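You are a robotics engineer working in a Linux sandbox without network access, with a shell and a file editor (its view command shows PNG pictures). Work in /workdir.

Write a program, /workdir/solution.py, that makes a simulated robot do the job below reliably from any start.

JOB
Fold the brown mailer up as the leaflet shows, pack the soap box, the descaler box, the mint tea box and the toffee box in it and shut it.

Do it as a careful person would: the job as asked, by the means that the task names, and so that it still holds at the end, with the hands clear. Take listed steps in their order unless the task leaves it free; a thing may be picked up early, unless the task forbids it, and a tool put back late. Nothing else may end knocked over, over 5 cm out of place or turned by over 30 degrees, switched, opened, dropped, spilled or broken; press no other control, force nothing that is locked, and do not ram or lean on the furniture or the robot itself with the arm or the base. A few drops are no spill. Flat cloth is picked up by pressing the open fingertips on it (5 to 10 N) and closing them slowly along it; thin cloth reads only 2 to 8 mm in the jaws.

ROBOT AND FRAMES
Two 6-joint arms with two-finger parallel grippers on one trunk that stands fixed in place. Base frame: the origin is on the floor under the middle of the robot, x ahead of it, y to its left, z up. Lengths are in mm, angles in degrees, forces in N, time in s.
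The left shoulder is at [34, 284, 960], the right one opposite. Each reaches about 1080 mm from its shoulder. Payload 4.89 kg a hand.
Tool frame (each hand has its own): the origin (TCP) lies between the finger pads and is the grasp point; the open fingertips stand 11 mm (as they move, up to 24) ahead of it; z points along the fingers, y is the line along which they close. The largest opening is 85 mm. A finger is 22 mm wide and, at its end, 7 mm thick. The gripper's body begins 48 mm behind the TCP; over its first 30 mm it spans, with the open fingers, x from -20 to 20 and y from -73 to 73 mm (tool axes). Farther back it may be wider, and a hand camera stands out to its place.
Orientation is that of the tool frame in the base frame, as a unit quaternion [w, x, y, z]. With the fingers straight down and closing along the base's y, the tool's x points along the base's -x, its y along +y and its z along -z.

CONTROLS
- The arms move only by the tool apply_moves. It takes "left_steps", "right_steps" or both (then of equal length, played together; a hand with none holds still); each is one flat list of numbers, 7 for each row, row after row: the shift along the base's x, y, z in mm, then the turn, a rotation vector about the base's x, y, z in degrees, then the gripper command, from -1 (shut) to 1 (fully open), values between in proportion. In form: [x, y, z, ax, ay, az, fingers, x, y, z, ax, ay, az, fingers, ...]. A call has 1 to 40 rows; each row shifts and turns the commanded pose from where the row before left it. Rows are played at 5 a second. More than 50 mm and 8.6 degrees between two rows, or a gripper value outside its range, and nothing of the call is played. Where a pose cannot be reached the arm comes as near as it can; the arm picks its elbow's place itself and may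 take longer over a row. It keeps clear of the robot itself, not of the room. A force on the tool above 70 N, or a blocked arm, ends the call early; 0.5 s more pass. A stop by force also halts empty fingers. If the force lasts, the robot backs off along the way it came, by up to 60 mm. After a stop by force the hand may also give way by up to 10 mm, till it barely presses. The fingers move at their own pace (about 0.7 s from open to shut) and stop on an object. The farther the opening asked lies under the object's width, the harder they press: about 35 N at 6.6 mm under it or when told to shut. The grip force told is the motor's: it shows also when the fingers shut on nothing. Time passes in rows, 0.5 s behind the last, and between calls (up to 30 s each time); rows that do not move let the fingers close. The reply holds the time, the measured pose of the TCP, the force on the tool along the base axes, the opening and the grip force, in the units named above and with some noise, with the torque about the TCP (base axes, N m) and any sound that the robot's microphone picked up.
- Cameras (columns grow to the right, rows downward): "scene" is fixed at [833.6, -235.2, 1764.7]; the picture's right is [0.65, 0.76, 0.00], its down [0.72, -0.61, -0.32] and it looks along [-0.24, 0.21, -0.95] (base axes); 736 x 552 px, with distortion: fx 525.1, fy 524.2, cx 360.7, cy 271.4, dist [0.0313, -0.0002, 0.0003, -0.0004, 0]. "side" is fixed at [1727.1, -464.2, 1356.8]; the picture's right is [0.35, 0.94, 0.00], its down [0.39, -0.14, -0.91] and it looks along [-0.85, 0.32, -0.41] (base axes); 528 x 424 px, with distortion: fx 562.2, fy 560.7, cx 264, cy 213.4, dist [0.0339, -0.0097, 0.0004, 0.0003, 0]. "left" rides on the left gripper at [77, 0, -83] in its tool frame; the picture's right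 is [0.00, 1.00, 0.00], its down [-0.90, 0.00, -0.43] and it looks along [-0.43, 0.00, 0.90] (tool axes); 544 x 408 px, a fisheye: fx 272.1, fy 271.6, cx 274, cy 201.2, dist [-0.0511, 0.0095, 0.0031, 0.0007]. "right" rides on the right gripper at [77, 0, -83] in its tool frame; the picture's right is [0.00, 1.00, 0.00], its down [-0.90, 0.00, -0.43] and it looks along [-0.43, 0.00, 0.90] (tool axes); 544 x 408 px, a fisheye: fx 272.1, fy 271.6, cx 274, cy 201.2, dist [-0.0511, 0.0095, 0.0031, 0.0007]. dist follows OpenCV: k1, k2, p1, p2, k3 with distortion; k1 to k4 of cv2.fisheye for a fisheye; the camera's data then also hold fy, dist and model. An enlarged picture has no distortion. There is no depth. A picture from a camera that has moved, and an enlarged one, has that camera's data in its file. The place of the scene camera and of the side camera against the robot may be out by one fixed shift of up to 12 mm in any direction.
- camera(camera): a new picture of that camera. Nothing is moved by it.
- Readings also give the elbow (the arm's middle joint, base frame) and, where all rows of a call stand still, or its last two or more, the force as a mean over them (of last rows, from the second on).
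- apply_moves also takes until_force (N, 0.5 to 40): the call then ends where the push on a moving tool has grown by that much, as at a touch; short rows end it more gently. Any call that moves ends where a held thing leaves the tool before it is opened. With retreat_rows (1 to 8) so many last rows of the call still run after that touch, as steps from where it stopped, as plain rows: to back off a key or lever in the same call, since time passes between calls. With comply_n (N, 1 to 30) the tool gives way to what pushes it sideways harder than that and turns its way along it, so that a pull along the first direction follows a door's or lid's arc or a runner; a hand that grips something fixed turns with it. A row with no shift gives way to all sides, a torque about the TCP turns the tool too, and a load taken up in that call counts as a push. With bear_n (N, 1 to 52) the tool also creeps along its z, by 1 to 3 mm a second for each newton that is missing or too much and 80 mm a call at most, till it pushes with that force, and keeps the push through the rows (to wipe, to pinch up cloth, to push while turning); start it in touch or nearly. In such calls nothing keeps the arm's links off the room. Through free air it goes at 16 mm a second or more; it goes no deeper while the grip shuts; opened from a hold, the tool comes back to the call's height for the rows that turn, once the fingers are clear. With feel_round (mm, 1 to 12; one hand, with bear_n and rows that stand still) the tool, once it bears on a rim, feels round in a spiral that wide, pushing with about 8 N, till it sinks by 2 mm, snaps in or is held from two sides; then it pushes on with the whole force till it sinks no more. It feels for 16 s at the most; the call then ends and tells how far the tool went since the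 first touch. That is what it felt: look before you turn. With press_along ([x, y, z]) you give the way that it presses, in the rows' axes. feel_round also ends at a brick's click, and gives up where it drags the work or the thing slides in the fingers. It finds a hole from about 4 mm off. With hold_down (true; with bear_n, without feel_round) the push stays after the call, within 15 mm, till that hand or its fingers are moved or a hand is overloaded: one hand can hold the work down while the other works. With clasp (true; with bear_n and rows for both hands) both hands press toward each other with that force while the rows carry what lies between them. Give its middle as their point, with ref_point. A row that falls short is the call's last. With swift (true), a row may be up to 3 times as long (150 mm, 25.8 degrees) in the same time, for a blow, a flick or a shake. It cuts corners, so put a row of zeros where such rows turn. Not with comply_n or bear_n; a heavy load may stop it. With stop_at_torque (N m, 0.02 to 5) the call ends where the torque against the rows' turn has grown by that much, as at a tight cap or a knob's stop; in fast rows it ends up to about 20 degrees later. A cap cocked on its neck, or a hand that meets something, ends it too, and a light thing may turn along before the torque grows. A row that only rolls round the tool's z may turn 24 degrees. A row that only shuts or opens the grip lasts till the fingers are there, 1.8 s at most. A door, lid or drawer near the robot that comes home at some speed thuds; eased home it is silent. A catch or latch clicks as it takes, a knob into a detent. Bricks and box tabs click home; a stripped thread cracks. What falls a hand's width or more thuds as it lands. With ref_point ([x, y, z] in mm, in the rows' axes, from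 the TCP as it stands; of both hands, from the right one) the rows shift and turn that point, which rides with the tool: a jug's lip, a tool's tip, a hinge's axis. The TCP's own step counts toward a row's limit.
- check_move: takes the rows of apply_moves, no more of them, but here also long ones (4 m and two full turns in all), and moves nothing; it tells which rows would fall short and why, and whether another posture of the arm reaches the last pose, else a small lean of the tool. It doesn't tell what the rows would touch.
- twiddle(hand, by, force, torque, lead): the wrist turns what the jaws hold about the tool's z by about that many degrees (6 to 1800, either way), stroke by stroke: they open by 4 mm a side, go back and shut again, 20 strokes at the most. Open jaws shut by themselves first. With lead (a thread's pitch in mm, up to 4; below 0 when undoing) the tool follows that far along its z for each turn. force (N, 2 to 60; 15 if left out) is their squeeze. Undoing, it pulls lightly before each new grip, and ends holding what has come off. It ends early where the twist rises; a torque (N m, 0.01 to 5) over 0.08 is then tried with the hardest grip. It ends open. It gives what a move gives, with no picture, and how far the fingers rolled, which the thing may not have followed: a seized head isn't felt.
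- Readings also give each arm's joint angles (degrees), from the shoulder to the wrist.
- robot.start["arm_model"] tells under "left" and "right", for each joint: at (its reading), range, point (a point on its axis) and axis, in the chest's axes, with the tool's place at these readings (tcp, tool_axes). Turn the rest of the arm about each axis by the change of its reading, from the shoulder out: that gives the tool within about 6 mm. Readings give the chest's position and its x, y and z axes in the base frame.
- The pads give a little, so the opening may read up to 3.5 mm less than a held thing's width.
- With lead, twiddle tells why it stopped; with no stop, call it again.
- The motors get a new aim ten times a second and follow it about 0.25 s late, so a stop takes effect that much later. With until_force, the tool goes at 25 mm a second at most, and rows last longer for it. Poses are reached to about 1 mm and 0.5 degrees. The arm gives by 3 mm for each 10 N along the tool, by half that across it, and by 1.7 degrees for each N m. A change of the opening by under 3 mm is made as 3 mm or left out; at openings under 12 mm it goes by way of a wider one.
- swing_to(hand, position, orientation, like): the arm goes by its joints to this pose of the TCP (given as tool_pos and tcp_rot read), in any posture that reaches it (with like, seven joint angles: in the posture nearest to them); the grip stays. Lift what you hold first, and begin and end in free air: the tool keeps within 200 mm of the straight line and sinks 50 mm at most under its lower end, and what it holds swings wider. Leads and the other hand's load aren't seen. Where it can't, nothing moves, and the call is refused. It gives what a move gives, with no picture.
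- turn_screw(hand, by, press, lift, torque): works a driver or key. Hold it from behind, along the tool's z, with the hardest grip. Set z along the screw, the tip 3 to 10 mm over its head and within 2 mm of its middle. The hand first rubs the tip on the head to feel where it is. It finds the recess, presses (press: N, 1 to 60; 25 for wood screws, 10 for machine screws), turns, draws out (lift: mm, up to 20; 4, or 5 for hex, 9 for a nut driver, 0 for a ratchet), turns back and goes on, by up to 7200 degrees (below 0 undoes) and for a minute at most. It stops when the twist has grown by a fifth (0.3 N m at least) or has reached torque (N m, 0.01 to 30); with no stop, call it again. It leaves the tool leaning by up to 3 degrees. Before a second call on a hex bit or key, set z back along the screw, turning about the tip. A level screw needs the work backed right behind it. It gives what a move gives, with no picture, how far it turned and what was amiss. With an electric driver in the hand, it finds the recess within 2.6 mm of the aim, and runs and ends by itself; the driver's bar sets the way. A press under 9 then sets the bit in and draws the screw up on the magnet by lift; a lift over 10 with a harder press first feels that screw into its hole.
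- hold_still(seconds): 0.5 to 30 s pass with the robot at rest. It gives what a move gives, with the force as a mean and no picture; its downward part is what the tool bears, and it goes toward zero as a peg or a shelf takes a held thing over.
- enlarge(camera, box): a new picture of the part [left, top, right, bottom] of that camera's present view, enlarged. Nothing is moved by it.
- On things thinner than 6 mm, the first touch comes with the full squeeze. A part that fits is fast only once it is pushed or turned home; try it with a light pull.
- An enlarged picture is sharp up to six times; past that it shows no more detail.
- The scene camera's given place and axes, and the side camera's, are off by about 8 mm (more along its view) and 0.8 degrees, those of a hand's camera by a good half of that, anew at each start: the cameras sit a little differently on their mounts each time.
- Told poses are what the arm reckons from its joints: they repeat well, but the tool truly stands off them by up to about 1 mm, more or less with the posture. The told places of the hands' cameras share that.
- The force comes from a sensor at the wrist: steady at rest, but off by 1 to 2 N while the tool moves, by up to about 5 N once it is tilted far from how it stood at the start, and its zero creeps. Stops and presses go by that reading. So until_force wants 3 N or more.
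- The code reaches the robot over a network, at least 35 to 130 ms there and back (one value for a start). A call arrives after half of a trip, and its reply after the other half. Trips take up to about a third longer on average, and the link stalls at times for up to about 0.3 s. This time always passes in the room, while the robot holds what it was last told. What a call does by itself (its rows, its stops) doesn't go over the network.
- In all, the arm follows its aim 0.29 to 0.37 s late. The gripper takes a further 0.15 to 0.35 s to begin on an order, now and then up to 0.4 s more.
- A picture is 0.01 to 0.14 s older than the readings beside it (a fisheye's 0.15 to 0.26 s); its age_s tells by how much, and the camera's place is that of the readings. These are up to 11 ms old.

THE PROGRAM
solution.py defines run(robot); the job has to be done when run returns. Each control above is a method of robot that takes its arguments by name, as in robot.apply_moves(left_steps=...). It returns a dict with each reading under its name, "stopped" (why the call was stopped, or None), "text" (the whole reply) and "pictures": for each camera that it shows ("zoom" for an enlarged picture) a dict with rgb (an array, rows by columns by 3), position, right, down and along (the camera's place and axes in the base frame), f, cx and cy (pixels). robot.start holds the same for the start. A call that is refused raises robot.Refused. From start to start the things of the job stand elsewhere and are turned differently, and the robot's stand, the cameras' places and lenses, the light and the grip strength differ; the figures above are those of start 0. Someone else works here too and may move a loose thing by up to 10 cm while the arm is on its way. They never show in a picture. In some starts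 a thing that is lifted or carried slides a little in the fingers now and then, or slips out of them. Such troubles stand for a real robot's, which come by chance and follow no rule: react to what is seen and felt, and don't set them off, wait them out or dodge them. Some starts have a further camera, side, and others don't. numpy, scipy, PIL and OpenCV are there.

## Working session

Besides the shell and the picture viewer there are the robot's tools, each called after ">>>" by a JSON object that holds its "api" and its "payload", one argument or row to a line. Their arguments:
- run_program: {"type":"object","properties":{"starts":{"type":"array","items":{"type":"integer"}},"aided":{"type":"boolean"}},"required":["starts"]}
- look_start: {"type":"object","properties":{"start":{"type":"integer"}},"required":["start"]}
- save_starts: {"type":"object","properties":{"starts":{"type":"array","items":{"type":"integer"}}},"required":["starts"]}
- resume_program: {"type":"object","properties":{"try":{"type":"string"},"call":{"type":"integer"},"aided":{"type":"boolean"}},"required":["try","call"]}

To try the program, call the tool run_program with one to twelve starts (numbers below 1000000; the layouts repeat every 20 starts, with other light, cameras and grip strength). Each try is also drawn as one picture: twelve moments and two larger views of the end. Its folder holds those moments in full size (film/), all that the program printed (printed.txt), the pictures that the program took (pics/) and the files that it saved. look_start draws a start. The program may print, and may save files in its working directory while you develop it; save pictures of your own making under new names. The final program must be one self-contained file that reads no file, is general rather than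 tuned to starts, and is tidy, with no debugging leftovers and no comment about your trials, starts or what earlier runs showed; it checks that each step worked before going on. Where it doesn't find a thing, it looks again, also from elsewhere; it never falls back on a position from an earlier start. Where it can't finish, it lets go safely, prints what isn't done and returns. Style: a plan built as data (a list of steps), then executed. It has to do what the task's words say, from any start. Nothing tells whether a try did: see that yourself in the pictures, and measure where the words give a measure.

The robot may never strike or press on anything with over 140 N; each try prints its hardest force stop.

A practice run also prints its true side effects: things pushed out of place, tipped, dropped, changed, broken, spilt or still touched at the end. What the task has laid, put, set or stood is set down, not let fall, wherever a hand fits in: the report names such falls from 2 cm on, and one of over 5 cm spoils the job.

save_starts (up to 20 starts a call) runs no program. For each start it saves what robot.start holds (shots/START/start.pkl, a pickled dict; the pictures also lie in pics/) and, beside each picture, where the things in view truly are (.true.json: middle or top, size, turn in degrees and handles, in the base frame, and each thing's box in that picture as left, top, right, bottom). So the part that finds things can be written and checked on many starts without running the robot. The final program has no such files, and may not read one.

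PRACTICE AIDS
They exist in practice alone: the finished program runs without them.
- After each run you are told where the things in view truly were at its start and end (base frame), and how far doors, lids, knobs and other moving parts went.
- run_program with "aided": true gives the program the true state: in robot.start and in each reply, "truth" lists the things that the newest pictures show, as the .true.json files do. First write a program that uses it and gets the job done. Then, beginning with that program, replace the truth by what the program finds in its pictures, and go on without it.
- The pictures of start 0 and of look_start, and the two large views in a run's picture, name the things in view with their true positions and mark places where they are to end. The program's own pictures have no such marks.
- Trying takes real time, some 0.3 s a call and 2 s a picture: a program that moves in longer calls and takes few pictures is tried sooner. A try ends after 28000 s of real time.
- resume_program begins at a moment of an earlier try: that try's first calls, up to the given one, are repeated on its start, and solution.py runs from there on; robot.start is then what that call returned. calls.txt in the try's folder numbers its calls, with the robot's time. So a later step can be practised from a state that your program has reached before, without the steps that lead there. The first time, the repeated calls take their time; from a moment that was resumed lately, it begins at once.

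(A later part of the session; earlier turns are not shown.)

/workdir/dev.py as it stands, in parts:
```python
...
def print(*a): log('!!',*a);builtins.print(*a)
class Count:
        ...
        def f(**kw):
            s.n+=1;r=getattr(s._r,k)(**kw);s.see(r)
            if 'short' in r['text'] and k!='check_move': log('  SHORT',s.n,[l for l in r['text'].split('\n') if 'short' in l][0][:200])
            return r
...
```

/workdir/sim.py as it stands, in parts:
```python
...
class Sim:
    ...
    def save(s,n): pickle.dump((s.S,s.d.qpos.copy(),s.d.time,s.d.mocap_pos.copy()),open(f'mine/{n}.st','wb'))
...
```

```bash
cd /workdir && cat fold.py shut.py plan.py dev.py
```

```text
# ---------------------------------------------------------------- holding the mailer

def aside(s):
    """Where the hand of side s waits and watches."""
    return to(210 * s, -30, 130, 270 + 65 * s, (10 * s, 0), 0)


def press_down(job, x, y, lean, jaws=0, force=30, cameras=CAMERAS):
    """The left hand holds the flat card down on the table at this point."""
    over = to(x, y, 110, 180, (-lean, 0), jaws)
    job.arms.travel({'left': over}, 60)
    expected = job.mailer.place
    arms = job.locate(cameras)
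    if np.abs(job.mailer.place - expected).max() > 8:
        raise Failed('the mailer has moved')
    arms.go('left', raised(over, -50), to(z=18))
    arms.feel('left', 22, 5, 5)
    arms.bear('left', force)
    job.locate(cameras)
    if np.linalg.norm(arms.tip('left') - (x, y, 3)) > 10:
        raise Failed('the left hand has missed the card')


def hold_front_wall(job, s):
    """The hand of side s pinches the front wall upright and, if need be, slides the mailer to its station."""
    arms, hand, other = job.work_at(job.mailer.place), HAND_OF[s], HAND_OF[-s]
    if job.holder != hand:
        y, jaws = (-59, 30) if job.holder else (-66, 44)
        over = to(62 * s, y, 130, 270 + 90 * s, (12 * s, 0), jaws)
        arms.travel({HAND_OF[side]: aside(side) for side in SIDE if HAND_OF[side] != job.holder})
        if not job.holder:
            job.locate()
            arms.move({other: [aside(-s)], hand: [aside(s), over]})
            job.locate()
        arms.go(hand, over, to(z=34))
        arms.go(hand, to(y=-59, jaws=20), to(jaws=0), rest=4, pace=10)
        if not 1 < arms.opening(hand) < 8:
            raise Failed('the front wall is not in the jaws')
        release_front_wall(job)
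        job.holder, job.mailer.state['front wall'] = hand, 90
        job.locate()
    if (np.abs(job.mailer.place - job.station()) > (10, 7, 3)).any():
        there = job.table.frame(job.station())
        arms.move({each: [arms.frame.pose_into(there.pose_out(arms.pose(each)))] for each in HANDS}, pace=12)
        job.mailer.place = job.station()
        job.locate()
    return arms


def release_front_wall(job):
    for s, hand in HAND_OF.items():
        if job.holder == hand:
            job.work_at(job.mailer.place).jaws(hand, 24)
            job.holder = None
            job.arms.travel({hand: aside(s)})


def check_folds(job, hand, angles):
    """Notes the angles at which panels should now rest, and has the hand's camera confirm that they are folded."""
    job.mailer.state.update(angles)
    job.locate()
    for panel, angle in angles.items():
        strengths = {a: edge_strength(job.eyes.views[hand], job.mailer, job.table, panel, a)
                     for a in range(-21, angle + 25, 3)}
        job.curve = panel, strengths


# ---------------------------------------------------------------- folding the tray
# Card springs back by nearly half, so each crease is bent far past square and held there for a while.

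def behind(panel, folds, x, y, az, lean, gap=0):
    """The pose at which the shut fingertips touch a panel's outer face at the pattern's point x, y."""
    axes, shift = placing(panel, folds)
    tool = tool_axes(to(az=az, lean=lean))
    push = axes[:, 2] @ tool
    corner = np.array([11, 7, 0]) * np.tanh(5 * push)
    depth = max(11 * abs(push[0]) + 7 * abs(push[1]), 7.5 * abs(push[0]) + 13 * abs(push[1]) - 6.5 * push[2])
    point = shift + axes @ [x, y, -HALF - gap - depth + corner @ push]
    return to(*point - tool @ corner, az, lean, 0)


def fold_front_wall(job):
    """The right fingers come up under the end of the wall that juts out over the table's edge."""
    def push(a, out=48):
        lean = np.interp(a, (90, 130), (15, 0)), np.interp(a, (40, 120), (-30, -12))
        return behind('front wall', {'front wall': a}, np.interp(a, (30, 110), (80, 45)), -59 - out, 270, lean)
    slide_to_edge(job)
    arms = job.work_at(job.mailer.place)
    arms.travel({'right': to(80, -150, 110, 270, (15, -30), 0)})
    press_down(job, -10, 22, 25)
    arms.go('right', to(80, -150, 60), to(z=-14), to(y=-122))
    arms.go('right', *[push(a, 53) for a in (10, 30, 50)], *map(push, (70, 90, 110, 125, 138, 150)), pace=10, rest=35)
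    arms.go('right', *map(push, (125, 100, 75, 60)), to(z=100), pace=15)
    job.mailer.state.update({'left front ear': -9, 'right front ear': -9})
    arms.travel({hand: aside(s) for s, hand in HAND_OF.items()})
    check_folds(job, 'right', {'front wall': 80})


def under_lid(a):
    """The slanted fingers lie under the right edge of the tuck flap, with the lid raised by this angle."""
    return to(72, 70 + 186 * cos(a), 186 * sin(a) - 26, 270, (50, max(0, a - 70) / 3), 0)


def fold_back_wall(job):
    """The right fingers raise the wall by way of the lid, and then crease it from behind."""
    def push(a):
        return behind('back wall', {'back wall': a}, -30, 109, 340, (0, np.interp(a, (100, 150), (25, 10))))
    arms = hold_front_wall(job, 1)
    release_front_wall(job)
    press_down(job, -10, 22, 25)
    arms.go('right', to(170, -60, 110, 270, (20, 0)), to(130, 256, 50, lean=(50, 0)), to(z=-40))
    arms.go('right', *map(under_lid, range(-3, 70, 6)), pace=25, rest=10)
    arms.go('right', *map(under_lid, range(63, 10, -6)), pace=25)
    job.mailer.state.update({'back wall': 26, 'lid': 0})
    press_down(job, -185, 0, 15, 85, 40, ['scene', 'left'])
    arms.go('right', *map(under_lid, range(15, 125, 6)), pace=25, rest=5)
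    arms.go('right', *map(under_lid, range(117, 40, -6)), pace=25)
    arms.go('right', to(y=240, z=80, lean=(30, 10)), to(-30, 220, 50, 340, (0, 18)), to(y=170, z=30, lean=(0, 25)))
    job.mailer.state.update({'back wall': 84, 'left back ear': -8, 'right back ear': -8})
    arms.go('right', to(y=115, z=42), *map(push, (90, 110, 125, 138, 147, 154)), pace=10, rest=35)
    arms.go('right', *map(push, (138, 125, 100, 75)), to(y=130), pace=15)
    arms.go('right', to(200, 130, 60, lean=(5, 10)))
    arms.travel({hand: aside(s) for s, hand in HAND_OF.items()})
    check_folds(job, 'right', {'back wall': 84})


# How the hand stands as it folds an ear: the ear's angles, and for these the hand's roll, its lean outward, its lean
# to the back and its height.
EAR_STANCES = {'back': ((0, 30, 60, 90, 130, 165), (90, 90, 70, 40, 0, 0), (26, 25, 23, 17, 8, 10),
                        (0, -10, -15, -16, -20, -24), (32, 28, 16, 14, 14, 14)),
               'front': ((0, 40, 90, 130), (0, 0, 0, 0), (8, 12, 14, 10), (-14, -8, -3, 3), (14, 14, 14, 14))}


def fold_ears(job, s):
    arms, hand = hold_front_wall(job, -s), HAND_OF[s]
    for wall, t in (('back', 1), ('front', -1)):
        ear, (angles, *stances) = '%s %s ear' % (SIDE[s], wall), EAR_STANCES[wall]

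        def push(a, gap=0):
            roll, outward, back, height = [np.interp(a, angles, stance) for stance in stances]
            return behind(ear, {wall + ' wall': 87 - 2 * t, ear: a}, s * np.interp(a, (0, 90), (141.8, 132.8)),
                          t * (59 + height), 270 + s * roll, (s * outward, back), gap)
        first = push(-18, 8)
        arms.go(hand, to(172 * s, None, None, first[3], first[4:6]), to(y=first[1], z=60), first)
        arms.go(hand, *map(push, range(0, 141, 20)), push(155), pace=15, rest=15)
        arms.go(hand, *map(push, (140, 115, 90, 65)), pace=20)
        arms.go(hand, to(145 * s, 15 * t), to(160 * s, 10 * t, 50, lean=(8 * s, -12)))
    arms.travel({hand: aside(s)})
    check_folds(job, hand, {'%s %s ear' % (SIDE[s], wall): 85 for wall in EAR_STANCES})


def fold_outer_wall(job, s, tilt):
    """The fingers lift the side flap by its edge. Where it lies on the table, the holding hand tips the tray first."""
    def under(a, tip=0):
        x, z = 196.2 * cos(tip) - 98.1 + 125.7 * cos(a), 196.2 * sin(tip) + 125.7 * sin(a)
        lean = np.interp(a, (5, 65), (35, 0))
        return to(s * (x - 20 * sin(lean) + 13 * cos(lean)), -31, z - 20 * cos(lean) - 13 * sin(lean),
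                  270, (s * lean, lean / 3), 0)

    def tipped(tip):
        return swung(level, np.array([-98.1 * s, 0, 0]), [0, -s * tip, 0])
    arms, hand, other = hold_front_wall(job, -s), HAND_OF[s], HAND_OF[-s]
    level, first = arms.pose(other), under(tilt - 4, tilt)
    arms.travel({hand: to(first[0] + 25 * s, first[1], 130, first[3], first[4:6], 0)})
    arms.go(other, *map(tipped, np.linspace(0, tilt, 5)), pace=12)
    arms.go(hand, to(z=first[2]), first, pace=25)
    steps = np.linspace([tilt, tilt], [45, 0], 6)
    arms.move({hand: [under(*step) for step in steps], other: [tipped(tip) for _, tip in steps]}, pace=12)
    arms.go(hand, *map(under, range(50, 91, 10)), under(94), pace=25, rest=15)
    arms.go(hand, *map(under, (80, 65, 50, 38)))
    arms.travel({hand: aside(s)})
    check_folds(job, hand, {SIDE[s] + ' outer wall': 46})


def roll_inner_wall(job, s):
    """The inner finger rolls the wall over while the outer one backs it; a pinch near the floor locks its tabs."""
    def pad_at(x, z, jaws, lean=0):
        return to(s * (x + jaws / 2 * cos(lean)), -3, z - jaws / 2 * sin(lean), 270, (s * lean, -5), jaws)
    job.inset = SUPPORTED if s > 0 else OVERHUNG
    arms, hand = hold_front_wall(job, -s), HAND_OF[s]
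    # A nudge on the lid's wing stands the back wall upright, so that its ear lies low enough.
    arms.go(hand, to(185 * s, 0, 135, 270 + 90 * s, (15 * s, 0), 0), to(y=145), to(126 * s))
    arms.go(hand, to(y=62), to(y=100), pace=15)
    arms.go(hand, to(185 * s), to(y=0), pad_at(222, 130, 0), pad_at(222, 45, 0))
    arms.go(hand, pad_at(200, 68, 0), pad_at(174, 88, 0), pad_at(143, 100, 0), pad_at(111, 104, 0), pace=20)
    arms.go(hand, pad_at(90, 100, 20, 5), pad_at(75, 90, 40), pad_at(64, 75, 50), pad_at(58, 60, 50),
            pad_at(58, 48, 46), pad_at(65, 38, 38), pace=8)
    arms.go(hand, pad_at(68, 20, 34, -3), pad_at(72, 14, 34, -7), pace=8)
    arms.go(hand, pad_at(77, 15, 28, -6), to(), pad_at(82, 17, 22, -4), to(), pad_at(86, 19, 16, -2), to(),
            pad_at(90, 20, 10), to(), to(s * 94.7, jaws=0), pace=2, rest=3)
    if not 5 < arms.opening(hand) < 13:
        raise Failed('the side wall is not in the jaws')
    arms.shift(hand, z=-3)
    arms.jaws(hand, 20)
    arms.go(hand, to(z=85), to(jaws=0), rest=3)
    if not 61 < arms.feel(hand, 25) < 70:
        raise Failed('the side wall does not stand')
    arms.bear(hand, 8)
    arms.bear(hand, 25)
    arms.travel({hand: aside(s)})
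    panels = ['%s %s' % (SIDE[s], part) for part in ('outer wall', 'wall top', 'inner wall', 'front ear', 'back ear')]
    job.mailer.state.update(dict.fromkeys(panels, 90))
    job.locked.update(panels)
    job.locate()


# ---------------------------------------------------------------- shutting

TRAY = {'front wall': 90, 'back wall': 90}


def bend_wing(job, s):
    def push(a, gap=0):
        lean, roll = np.interp(a, (90, 160), (14, 27)), np.interp(a, (0, 90, 160), (130, 80, 24))
        return behind(wing, {**TRAY, 'lid': 8 * cos(a) * (a > 5), wing: a}, s * 123, 162,
                      270 + s * roll, (s * lean * sin(a), lean * cos(a)), gap)
    arms, hand, wing = hold_front_wall(job, -s), HAND_OF[s], SIDE[s] + ' lid wing'
    first = push(0, 12)
    arms.go(hand, to(190 * s, 20, 130, first[3], (0, 8), 0), to(y=first[1] + 15), first)
    arms.go(hand, *map(push, range(15, 151, 15)), push(162), pace=15, rest=35)
    arms.go(hand, *map(push, range(140, 69, -10)), pace=15)
    arms.go(hand, to(170 * s), aside(s))
    check_folds(job, hand, {wing: 94})


def bend_tuck_flap(job):
    """The flap is bent less than the other panels: its spring against the front wall keeps the lid shut."""
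    def grip(a, lid, jaws=0, out=8):
        axes, shift = placing('tuck flap', {**TRAY, 'lid': lid, 'tuck flap': a})
        return to(*shift + axes @ [35, 234.7 + out, 0], 360, (0, -a - lid), jaws)
    arms = hold_front_wall(job, -1)
    arms.go('right', to(z=260), grip(0, 0, 40, 80), grip(0, 0, 40), grip(0, 0), rest=3)
    if not 1 < arms.opening('right') < 8:
        raise Failed('the tuck flap is not in the jaws')
    arms.go('right', *[grip(*angles) for angles in np.linspace((0, 0), (118, -40), 15)], rest=25)
    arms.go('right', *[grip(*angles) for angles in np.linspace((118, -40), (64, -14), 7)], grip(64, -14, 24), rest=3)
    arms.go('right', grip(64, -14, 24, 80), to(z=260, lean=(0, 0)), raised(aside(1), 100))
    job.mailer.state['lid'] = -14
    check_folds(job, 'right', {'tuck flap': 65})


def on_lid(gape):
    """The hinder of the open fingers lies on the lid near its front edge, the lid being open by this angle."""
    return to(15, 59 - 102 * cos(gape) + HALF * sin(gape) - 42.5, 62.5 + 102 * sin(gape) + HALF * cos(gape), 360, (0, 0), 85)


def astride(gape, bend, out=35, jaws=58):
    """Open fingers, one on the lid and one that far out on the tuck flap, which give them these angles."""
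    fall = bend - gape
    ridge = np.array([59 - 114.7 * cos(gape), 62.5 + 114.7 * sin(gape)])
    ridge += 2.2 * np.array([sin((gape - fall) / 2), cos((gape - fall) / 2)])
    front = ridge - out * np.array([cos(fall), sin(fall)])
    back = ridge + (np.sqrt(jaws ** 2 - (out * sin(bend)) ** 2) - out * cos(bend)) * np.array([cos(gape), -sin(gape)])
    return to(15, *(front + back) / 2, 360, (0, np.degrees(np.arcsin((front[1] - back[1]) / jaws))), jaws)


def shut_lid(job):
    release_front_wall(job)
    arms = job.work_at(job.mailer.place)
    arms.travel({'left': aside(-1), 'right': raised(aside(1), 100)})
    job.locate()
    arms.travel({'left': to(-102, -62, 75, 180, (-13, -6), 0)})
    arms.go('left', to(y=-30))
    arms.feel('left', 16, 4)
    arms.bear('left', 15)
    job.locate()
    arms.travel({'right': on_lid(118)}, 255)
    arms.go('right', *map(on_lid, range(114, 33, -8)), pace=15)
    arms.go('right', astride(34, 40, 70, 85), astride(34, 45), pace=10, rest=3)
    arms.go('right', *[astride(34, bend) for bend in range(50, 111, 5)], pace=5)
    arms.go('right', astride(30, 110, 32), astride(26, 110, 28), astride(22, 108, 23), astride(18, 103, 19), pace=3)
    arms.go('right', astride(14, 99, 14), astride(10, 96, 10), astride(6, 93, 6), astride(3, 91, 3), pace=3)
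    arms.go('right', to(y=-66, z=66), pace=5)
    arms.go('right', to(z=61.5), pace=1, rest=35)
    arms.shift('right', z=20, pace=2)
    arms.travel({hand: aside(s) for s, hand in HAND_OF.items()})
    job.mailer.state.update({'lid': 90, 'tuck flap': 88})
    job.locate()
    if job.mailer.state['lid'] < 85:
        raise Failed('the lid has sprung open')


# ---------------------------------------------------------------- the plan

PLAN = [
    ('find the mailer and the table', find_table),
    ("feel the table's height", touch_table),
    ('calibrate the cameras', calibrate),
    ('find the leaflet and the boxes', survey),
    *[('put the %s ready' % name, park, name) for name in BOXES],
    ('fold the front wall up', fold_front_wall),
    ('fold the back wall up', fold_back_wall),
    ('fold the left ears in', fold_ears, -1),
    ('fold the right ears in', fold_ears, 1),
    ('fold the right outer wall up', fold_outer_wall, 1, 0),
    ('fold the left outer wall up', fold_outer_wall, -1, 25),
    ('roll the left inner wall over and lock it', roll_inner_wall, -1),
    ('roll the right inner wall over and lock it', roll_inner_wall, 1),
    *[('pack the %s' % name, pack, name) for name in BOXES],
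    ("bend the lid's right wing", bend_wing, 1),
    ("bend the lid's left wing", bend_wing, -1),
    ('bend the tuck flap', bend_tuck_flap),
    ('shut the lid', shut_lid),
    ('draw the hands back', Job.go_home),
]
ATTEMPTS = 4


def let_go(job):
    """Sets down what is carried, frees both hands and draws them back."""
    arms = job.work_at()
    for hand in sorted(HANDS, key=lambda hand: hand == job.holder):
        try:
            if job.carrier == hand and arms.reading[hand + '_gripper_force'] > 4:
                arms.shift(hand, z=-arms.pose(hand)[2], pace=5, until_force=3)
            if arms.opening(hand) > 1:
                arms.jaws(hand, min(arms.opening(hand) + 16, 85))
            if arms.aim[hand][2] < HOME[hand][2] - 50:
                arms.go(hand, backed(arms.pose(hand), 50), pace=15)
            job.go_home(hand)
        except (Failed, arms.robot.Refused) as trouble:
            print('The %s hand could not be drawn back: %s' % (hand, trouble))
    job.holder = job.carrier = None


def attempt(job, title, action, *arguments):
    try:
        for thing in (job.mailer, *job.boxes.values()):
            if thing.lost:
                job.seek(thing)
        action(job, *arguments)
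        return True
    except (Failed, job.arms.robot.Refused) as trouble:
        print('Trying to %s: %s' % (title, trouble))
        let_go(job)
        return False


def run(robot):
    job = Job(robot)
    for number, step in enumerate(PLAN):
        if not any(attempt(job, *step) for _ in range(ATTEMPTS)):
            print('Not done: ' + '; '.join(title for title, *_ in PLAN[number:]))
            return
    print('The mailer is folded, packed and shut.')


import builtins, traceback, json
STOP=99;STATE=None;BEGIN=0;EXTRA=None
def log(*a):
    with open('log.txt','a') as f: builtins.print(*a,file=f)
def print(*a): log('!!',*a);builtins.print(*a)
class Count:
    def __init__(s,r):
        s._r=r;s.n=0;s.T={};s.start=dict(r.start);s.Refused=r.Refused;s.see(r.start)
        s.start.setdefault('arm_model',{'left':{'point':[[60,420,0]]},'right':{'point':[[60,-420,0]]}});s.start.setdefault('chest position',[0,0,960])
    def see(s,r):
        for t in r.get('truth') or []: s.T[t['name'].replace('brown mailer ','').replace('brown ','')]={**t,'n':s.n}
        for l in r['text'].split('\n'):
            if re.search('sound|heard|click|thud|microph',l): log('   #%d <%s>'%(s.n,l[:100]))
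        if r.get('stopped') and not re.search('grown|grew|touch',r['stopped']): log('   #%d STOP'%s.n,r['stopped'][:110])
    def __getattr__(s,k):
        def f(**kw):
            s.n+=1;r=getattr(s._r,k)(**kw);s.see(r)
            if 'short' in r['text'] and k!='check_move': log('  SHORT',s.n,[l for l in r['text'].split('\n') if 'short' in l][0][:200])
            return r
        return f
fm=lambda v,p='%.0f':'('+' '.join(p%x for x in v)+')'
ab=lambda k:''.join(w[0] for w in k.split()) if ' ' in k else k
def overlay(name,thing,state,views,table):
    ims=[]
    for v in views:
        I=np.ascontiguousarray(v.picture['rgb'][...,::-1]).copy();I[v.clear==0]=I[v.clear==0]//2+20;so=thing.solids(state,table);b,n=v.rim(so)
        if len(b):
            p=v.pixels(b@np.vstack(so),state);o=edge_offsets(v.likeness(thing.colour),p,n,5)
            for q,e in zip(p,o): cv2.circle(I,tuple(np.int32(q*8).tolist()),8,(0,255,0) if abs(e)<1.5 else (0,255,255) if abs(e)<3 else (0,0,255),-1,shift=3)
        k=min(544/I.shape[1],408/I.shape[0]);I=cv2.resize(I,None,fx=k,fy=k,interpolation=cv2.INTER_AREA)[:408,:544];J=np.zeros((408,544,3),np.uint8);J[:I.shape[0],:I.shape[1]]=I;ims.append(J)
    cv2.imwrite(name,np.hstack(ims))
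def run(robot,run0=run):
    global fit,attempt,check_folds,PLAN,edge_strength
    r=Count(robot);fit0,attempt0,feel0,init0,es0,cf0=fit,attempt,Arms.feel,Job.__init__,edge_strength,check_folds;J=[];ES={}
    def fit(thing,guess,views,table,spreads):
        val,m,t=fit0(thing,guess,views,table,spreads);q=r.T.get(thing.name);p=np.array([val[k] for k in LOOSE]);o=''
        if q: e=p-np.r_[q['centre'][:2],q['yaw']];e[2]=wrap(e[2],180);o='err'+fm(e,'%.1f')+('?' if r.n-q['n']>4 else '')+(' tilt%d'%q['tilt'] if q['tilt']>1 else '')
        for k in val:
            if k in PANELS and k not in J[0].locked:
                tr=r.T.get(k,{}).get('now')
                if tr is None or abs(tr-val[k])>5: o+=' %s=%d'%(ab(k),val[k])+('' if tr is None else '/%d'%tr)
        log('   #%d'%r.n,thing.name[:6],''.join(v.camera[0] for v in views),'%d/%d'%(m,t),fm(p),o);overlay('o%03d_%s.jpg'%(r.n,thing.name[:4]),thing,{**guess,**val},views,table)
        return val,m,t
    def edge_strength(v,m,t,panel,a): ES.setdefault(panel,{})[a]=x=es0(v,m,t,panel,a);return x
    def check_folds(*a):
        try: cf0(*a)
        finally:
            for k,c in ES.items(): log('   es',ab(k),'best',max(c,key=c.get),'true',r.T.get(k,{}).get('now'),''.join(str(min(9,int(x*40))) for x in c.values()))
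            ES.clear()
    def feel(s,hand,*a,**k): z=feel0(s,hand,*a,**k);log('   #%d feel %s %.1f open %.1f'%(r.n,hand[0],z,s.opening(hand)));return z
    def init(j,rb):
        init0(j,rb);J.append(j)
        if STATE:
            S=STATE;r.n=S['n'];vars(j.table).update(S['table']);j.eyes.mounts.update(zip(j.eyes.mounts,S['mounts']));j.holder,j.inset,j.locked=S['holder'],S['inset'],set(S['locked'])
            for th in(j.mailer,j.leaflet,*j.boxes.values()): th.state.update(S['things'][th.name])
            for h in HANDS: j.arms.aim[h]=np.array(S['aim'][h])
            c=j.table.frame(j.leaflet.place).out(LEAFLET);j.arms.obstacles=np.vstack([balls(*e,3,22) for e in np.linspace(c[:2],c[2:],17)]);j.eyes.look(['scene'])
    def attempt(j,title,*a):
        i=[p[0] for p in FULL].index(title) if title!='extra' else 99;log('%d %s  #%d t%.0f'%(i,title,r.n,j.arms.reading['clock']));ok=attempt0(j,title,*a)
        if ok: json.dump({'n':r.n,'table':vars(j.table),'mounts':list(j.eyes.mounts.values()),'holder':j.holder,'inset':j.inset,'locked':list(j.locked),'aim':{h:list(j.arms.aim[h]) for h in HANDS},'things':{t.name:t.state for t in(j.mailer,j.leaflet,*j.boxes.values())}},open('state%d.json'%(i+1),'w'),default=float)
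        return ok
    Arms.feel,Job.__init__=feel,init;FULL=PLAN;PLAN=PLAN[BEGIN:STOP]+([('extra',EXTRA)] if EXTRA else [])
    try: run0(r)
    except Exception: log(traceback.format_exc());raise
    log('END #%d t%.0f'%(r.n,J[0].arms.reading['clock']))
```

```bash
cd /workdir; ls runs | tail -20; ls runs/030_start13 | head -150
```

```text
017_start0
018_start0
019_start0
020_start0
021_start0
022_start0
023_start0
024_start0
025_start0
026_start0
027_start0
028_start0
029_start11
029_start13
029_start3
029_start5
029_start8
029_start9
030_start0
030_start13
calls.txt
film
film.png
log.txt
o003_mail.jpg
o024_mail.jpg
o026_desc.jpg
o026_leaf.jpg
o026_mail.jpg
o026_mint.jpg
o026_soap.jpg
o026_toff.jpg
o029_soap.jpg
o039_soap.jpg
o042_mint.jpg
o052_mint.jpg
o055_toff.jpg
o065_toff.jpg
o068_mail.jpg
o071_mail.jpg
o077_mail.jpg
o080_mail.jpg
o086_mail.jpg
o092_mail.jpg
o099_mail.jpg
o108_mail.jpg
o113_mail.jpg
o118_mail.jpg
o124_mail.jpg
o129_mail.jpg
o136_mail.jpg
o143_mail.jpg
o150_mail.jpg
o156_mail.jpg
o168_mail.jpg
o173_mail.jpg
o178_mail.jpg
o184_mail.jpg
o197_mail.jpg
o206_mail.jpg
o219_mail.jpg
o230_mail.jpg
o239_mail.jpg
o250_mail.jpg
o268_mail.jpg
o277_mail.jpg
o282_mail.jpg
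o300_mail.jpg
o306_soap.jpg
o313_mail.jpg
o321_soap.jpg
o324_desc.jpg
o331_mail.jpg
o339_desc.jpg
o342_mint.jpg
o349_mail.jpg
o357_mint.jpg
o360_toff.jpg
o367_mail.jpg
o375_toff.jpg
o380_mail.jpg
o385_mail.jpg
o391_mail.jpg
o400_mail.jpg
o409_mail.jpg
o418_mail.jpg
o427_mail.jpg
o435_mail.jpg
o442_mail.jpg
o450_mail.jpg
o466_mail.jpg
o475_mail.jpg
o483_mail.jpg
o498_mail.jpg
o507_mail.jpg
o515_mail.jpg
o529_mail.jpg
o538_mail.jpg
o546_mail.jpg
o560_mail.jpg
pics
printed.txt
solution.py
state1.json
state10.json
state11.json
state12.json
state13.json
state14.json
state15.json
state16.json
state17.json
state18.json
state19.json
state2.json
state20.json
state21.json
state22.json
state23.json
state3.json
state4.json
state5.json
state6.json
state7.json
state8.json
state9.json
```

```bash
cd /workdir && grep -v "changed by as much" runs/030_start13/log.txt | sed -n '/^8 /,$p' | cut -c1-170
```

```text
8 fold the front wall up  #65 t120
   #68 mailer r 280/285 (676 -104 -19) err(-0.1 -1.3 0.5)
   #71 mailer r 110/116 (676 -105 -19) err(-0.2 -1.6 0.6)
   #77 mailer r 215/215 (641 -127 -36) err(0.2 -1.8 0.2)
   #80 mailer r 145/158 (641 -126 -36) err(-0.1 -0.6 0.2)
   #86 mailer r 184/184 (638 -177 -47) err(-0.5 -0.5 0.6)
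   #92 mailer slr 514/527 (638 -177 -47) err(-0.6 -1.3 0.6)
   #94 feel l 8.0 open 0.0
   #99 mailer slr 387/388 (639 -177 -47) err(-0.2 -1.2 0.5)
   #108 mailer slr 431/444 (640 -177 -47) err(-0.4 -1.6 0.2)
   es fw best 87 true 85.1 433444444444443333333334555543555456665544
9 fold the back wall up  #108 t196
   #113 mailer slr 449/468 (640 -177 -47) err(-0.3 -1.7 0.2)
   #118 mailer slr 605/622 (639 -177 -47) err(-0.5 -1.6 0.2)
   #124 mailer slr 481/485 (639 -177 -47) err(-0.6 -1.6 -0.0)
   #129 mailer slr 359/367 (595 -204 -90) err(-0.6 -0.4 -0.0)
   #136 mailer slr 212/227 (595 -204 -90) err(-0.8 -0.3 0.0)
   #138 feel l 8.3 open 0.0
   #143 mailer slr 152/167 (596 -204 -90) err(-0.3 0.1 -0.1)
   #150 mailer sl 310/352 (597 -205 -90) err(-1.6 -0.2 0.4) tilt13 fw=96/85 bw=11/26
   #152 feel l 6.3 open 85.2
   #156 mailer sl 189/196 (595 -204 -90) err(-1.8 0.8 0.4) lfe=12/-9 bw=19/25 lid=6/0
   #168 mailer slr 230/262 (595 -205 -90) err(-0.2 -0.4 -0.1) lfe=12/-9
   es bw best -21 true 84.9 00000000000000000000000000000000000000000000
10 fold the left ears in  #168 t288
   #173 mailer slr 235/280 (595 -205 -90) err(-0.4 -0.3 -0.1) lfe=14/-9
   #178 mailer slr 277/343 (594 -205 -90) err(-1.2 -0.3 -0.4) lfe=18/-9
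   #184 mailer slr 244/290 (592 -206 -91) err(-1.8 -0.9 -0.8) lfe=13/-9
   #197 mailer slr 278/280 (594 -206 -91) err(-1.2 -0.8 -0.6)
   es lbe best 3 true 82.5 00000000110000000000000000000000000000000000
   es lfe best 60 true 88.2 22345442211222222333456789999999999988765555
11 fold the right ears in  #197 t335
   #206 mailer slr 214/219 (591 -206 -91) err(-2.7 -0.9 -0.6) lbe=89/82
   #219 mailer slr 210/214 (591 -206 -90) err(-2.5 -0.9 -0.5) lbe=90/82
   es rbe best 3 true 83.5 22222457743210000000000000000000000000000000
   es rfe best 54 true 87.7 21122376321122222333677888888888888888888887
12 fold the right outer wall up  #219 t382
   #230 mailer slr 212/217 (591 -206 -91) err(-2.6 -0.8 -0.5) lbe=91/82
   es row best 66 true 46.5 1111111111112221112223779999999
13 fold the left outer wall up  #230 t405
   #239 mailer slr 282/284 (591 -206 -91) err(-0.6 -0.8 0.2) lfe=81/88 lbe=92/82
   #250 mailer slr 238/239 (592 -207 -91) err(-0.3 -1.3 -0.1) lfe=80/88 lbe=88/82
   es low best 48 true 46.8 2233333334434445556776598677889
14 roll the left inner wall over and lock it  #250 t438
   #261 <heard: click, click>
   #261 feel l 66.2 open 0.0
   #268 mailer slr 194/198 (591 -206 -90) err(-0.6 -1.0 0.6)
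15 roll the right inner wall over and lock it  #268 t477
   #277 mailer slr 198/202 (589 -205 -90) err(-1.8 -0.3 0.5)
   #282 mailer slr 319/329 (596 -135 -90) err(-2.2 0.2 0.2)
   #293 <heard: click, click>
   #293 feel r 65.9 open 0.0
   #300 mailer slr 502/516 (596 -135 -90) err(-2.4 -0.4 0.1)
16 pack the soap box  #300 t531
   #306 soap b r 60/62 (341 -61 79) err(1.4 -2.3 0.1)
   #313 mailer sr 605/613 (597 -136 -90) err(-0.9 -1.4 0.1)
   #315 feel r 11.3 open 67.9
   #321 soap b r 62/62 (625 -92 -90) err(-0.6 -0.4 -0.2)
17 pack the descaler box  #321 t573
   #324 descal r 62/62 (414 -182 51) err(0.3 -1.8 -0.3)
   #331 mailer sr 601/610 (597 -136 -90) err(-0.6 -1.6 0.0)
   #333 feel r 12.4 open 70.1
   #339 descal r 62/62 (627 -175 -89) err(1.0 0.0 0.6)
18 pack the mint tea box  #339 t606
   #342 mint t r 62/62 (420 122 -266) err(0.7 -1.4 0.4)
   #349 mailer sr 599/607 (597 -135 -90) err(-1.0 -1.4 0.0)
   #351 feel r 12.2 open 68.5
   #357 mint t r 62/62 (578 -93 -90) err(0.9 -0.3 -0.1)
19 pack the toffee box  #357 t641
   #360 toffee r 60/60 (415 237 23) err(-0.1 -0.8 -0.1)
   #367 mailer sr 606/615 (597 -135 -90) err(-0.7 -1.4 0.1)
   #369 feel r 20.6 open 66.0
   #375 toffee r 59/60 (578 -174 -90) err(0.9 0.2 0.5)
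20 bend the lid's right wing  #375 t672
   #380 mailer slr 545/568 (597 -135 -90) err(-0.8 -1.3 0.0)
   #385 mailer slr 620/635 (595 -134 -90) err(-2.7 -0.5 0.0)
   #391 mailer slr 518/537 (593 -134 -90) err(-1.9 -0.9 0.3)
   #400 mailer slr 372/439 (593 -134 -90) err(-1.7 -0.9 0.1) bw=77/89 lid=17/-1
   es rlw best -21 true 93.5 00000000000000000000000000000000000000000000000
21 bend the lid's left wing  #400 t710
   #409 mailer slr 394/459 (592 -135 -90) err(-1.7 -2.2 0.0) bw=79/89 lid=16/-1
   #418 mailer slr 440/509 (592 -135 -90) err(-1.8 -1.5 0.1) bw=79/89 lid=11/-2
   es llw best -21 true 93.4 00000000000000000000000000000000000000000000000
22 bend the tuck flap  #418 t747
   #427 mailer slr 423/474 (591 -134 -90) err(-2.5 -0.3 0.4) bw=80/89 lid=11/-1
   #435 mailer slr 561/572 (591 -135 -89) err(-2.0 -1.1 0.7)
   es tf best -21 true 64.2 0000000000000000000000000000000000000
23 shut the lid  #435 t780
   #442 mailer slr 566/572 (592 -135 -89) err(-1.2 -2.5 0.5) rlw=102/93
   #445 feel l 64.1 open 0.0
   #450 mailer slr 598/615 (592 -135 -89) err(-1.4 -1.3 0.5) rlw=104/93
   #456 STOP stopped in row 4 (right hand): the held thing left the tool; the commanded pose is now the measured one
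   #466 mailer slr 393/406 (592 -136 -90) err(-0.1 -1.7 -0.2) lid=82/90 rlw=104/93
!! Trying to shut the lid: the lid has sprung open
23 shut the lid  #470 t845
   #475 mailer slr 563/571 (591 -136 -90) err(-1.2 -2.0 -0.2) lid=74/90 rlw=104/93 tf=96/89
   #478 feel l 64.1 open 0.0
   #483 mailer slr 595/614 (590 -135 -90) err(-1.6 -1.4 -0.2) lid=74/90 rlw=104/93 tf=96/89
   #498 mailer slr 393/408 (592 -136 -90) err(0.0 -1.8 -0.3) lid=82/90 rlw=104/93
!! Trying to shut the lid: the lid has sprung open
23 shut the lid  #502 t908
   #507 mailer slr 567/579 (591 -136 -90) err(-0.9 -2.3 -0.3) lid=74/90 rlw=104/93 tf=96/89
   #510 feel l 63.8 open 0.0
   #515 mailer slr 601/611 (591 -136 -90) err(-1.0 -1.6 -0.3) lid=73/90 rlw=104/93 tf=96/89
   #529 mailer slr 372/384 (593 -136 -90) err(-0.4 -2.0 0.6) lid=82/90 rlw=104/93
!! Trying to shut the lid: the lid has sprung open
23 shut the lid  #533 t969
   #538 mailer slr 564/576 (591 -136 -90) err(-1.5 -2.4 0.6) lid=74/90 rlw=104/93 tf=95/89
   #541 feel l 63.6 open 0.0
   #546 mailer slr 602/620 (591 -136 -90) err(-1.6 -1.8 0.6) lid=73/90 rlw=104/93 tf=96/89
   #560 mailer slr 395/410 (593 -136 -91) err(-0.1 -1.1 0.4) lid=82/90 rlw=104/93
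!! Trying to shut the lid: the lid has sprung open
!! Not done: shut the lid; draw the hands back
END #564 t1031
```

View /workdir/runs/030_start13/o466_mail.jpg

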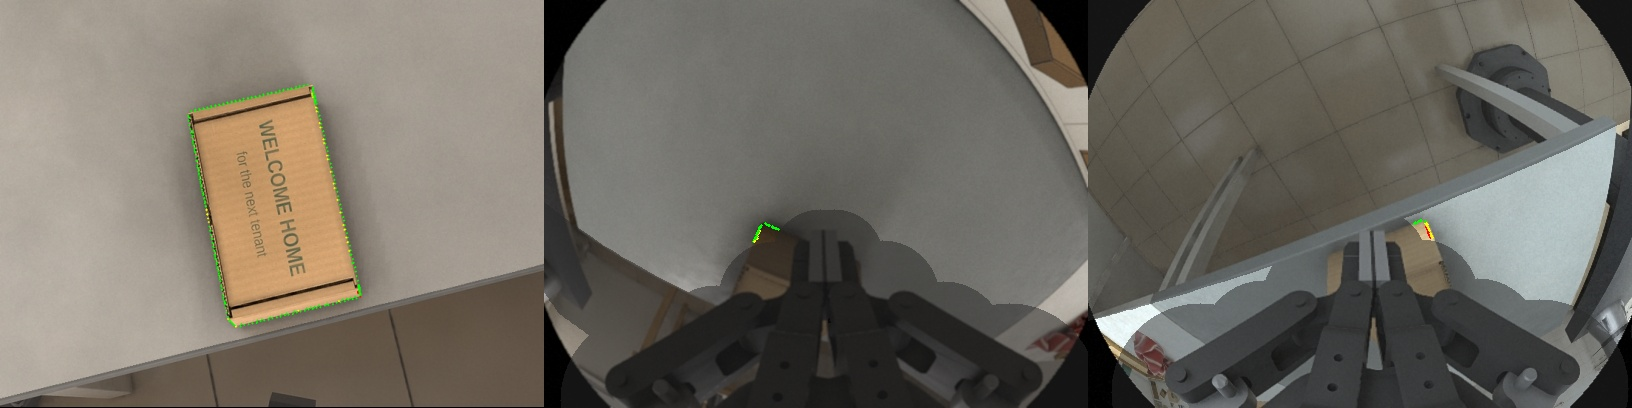

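```bash
cd /workdir && cat mon.py; python mon.py 1 1500 runs/030_start13/o168_mail.jpg runs/030_start13/o219_mail.jpg runs/030_start13/o250_mail.jpg runs/030_start13/o418_mail.jpg; ls runs/030_start13/pics | wc -l; ls runs/030_start13/pics | sed -n 1,12p
```

```text
import sys,glob
from PIL import Image
import numpy as np
fs=sum([sorted(glob.glob(a)) for a in sys.argv[3:]],[]);cols=int(sys.argv[1]);w=int(sys.argv[2]);h=w*3//4
im=Image.new('RGB',(cols*w,h*(-(-len(fs)//cols))))
for i,f in enumerate(fs): im.paste(Image.open(f).convert('RGB').resize((w,h),Image.LANCZOS),(i%cols*w,i//cols*h))
im.save('mine/m.png');print([f.split('/')[-1] for f in fs])
['o168_mail.jpg', 'o219_mail.jpg', 'o250_mail.jpg', 'o418_mail.jpg']
344
000_left.json
000_left.png
000_right.json
000_right.png
000_scene.json
000_scene.png
000_side.json
000_side.png
003_scene.json
003_scene.png
005_scene.json
005_scene.png
```

View /workdir/mine/m.png

```text
read_image /workdir/mine/m.png failed: ret.returncode=1, ret.stderr=b'convert: the picture is 1500x4500 pixels; each side may be at most 4096\n'
```

```bash
cd /workdir && cat > mon.py <<'E'
import sys,glob
from PIL import Image
fs=sum([sorted(glob.glob(a)) for a in sys.argv[3:]],[]);cols=int(sys.argv[1]);w=int(sys.argv[2])
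ims=[Image.open(f).convert('RGB') for f in fs];h=w*ims[0].size[1]//ims[0].size[0]
im=Image.new('RGB',(cols*w,h*(-(-len(fs)//cols))))
for i,I in enumerate(ims):
    k=min(w/I.size[0],h/I.size[1]);im.paste(I.resize((int(I.size[0]*k),int(I.size[1]*k)),Image.LANCZOS),(i%cols*w,i//cols*h))
im.save('mine/m.png');print([f.split('/')[-1] for f in fs])
E
python mon.py 1 1400 runs/030_start13/o168_mail.jpg runs/030_start13/o219_mail.jpg runs/030_start13/o250_mail.jpg runs/030_start13/o418_mail.jpg
```

```text
['o168_mail.jpg', 'o219_mail.jpg', 'o250_mail.jpg', 'o418_mail.jpg']
```

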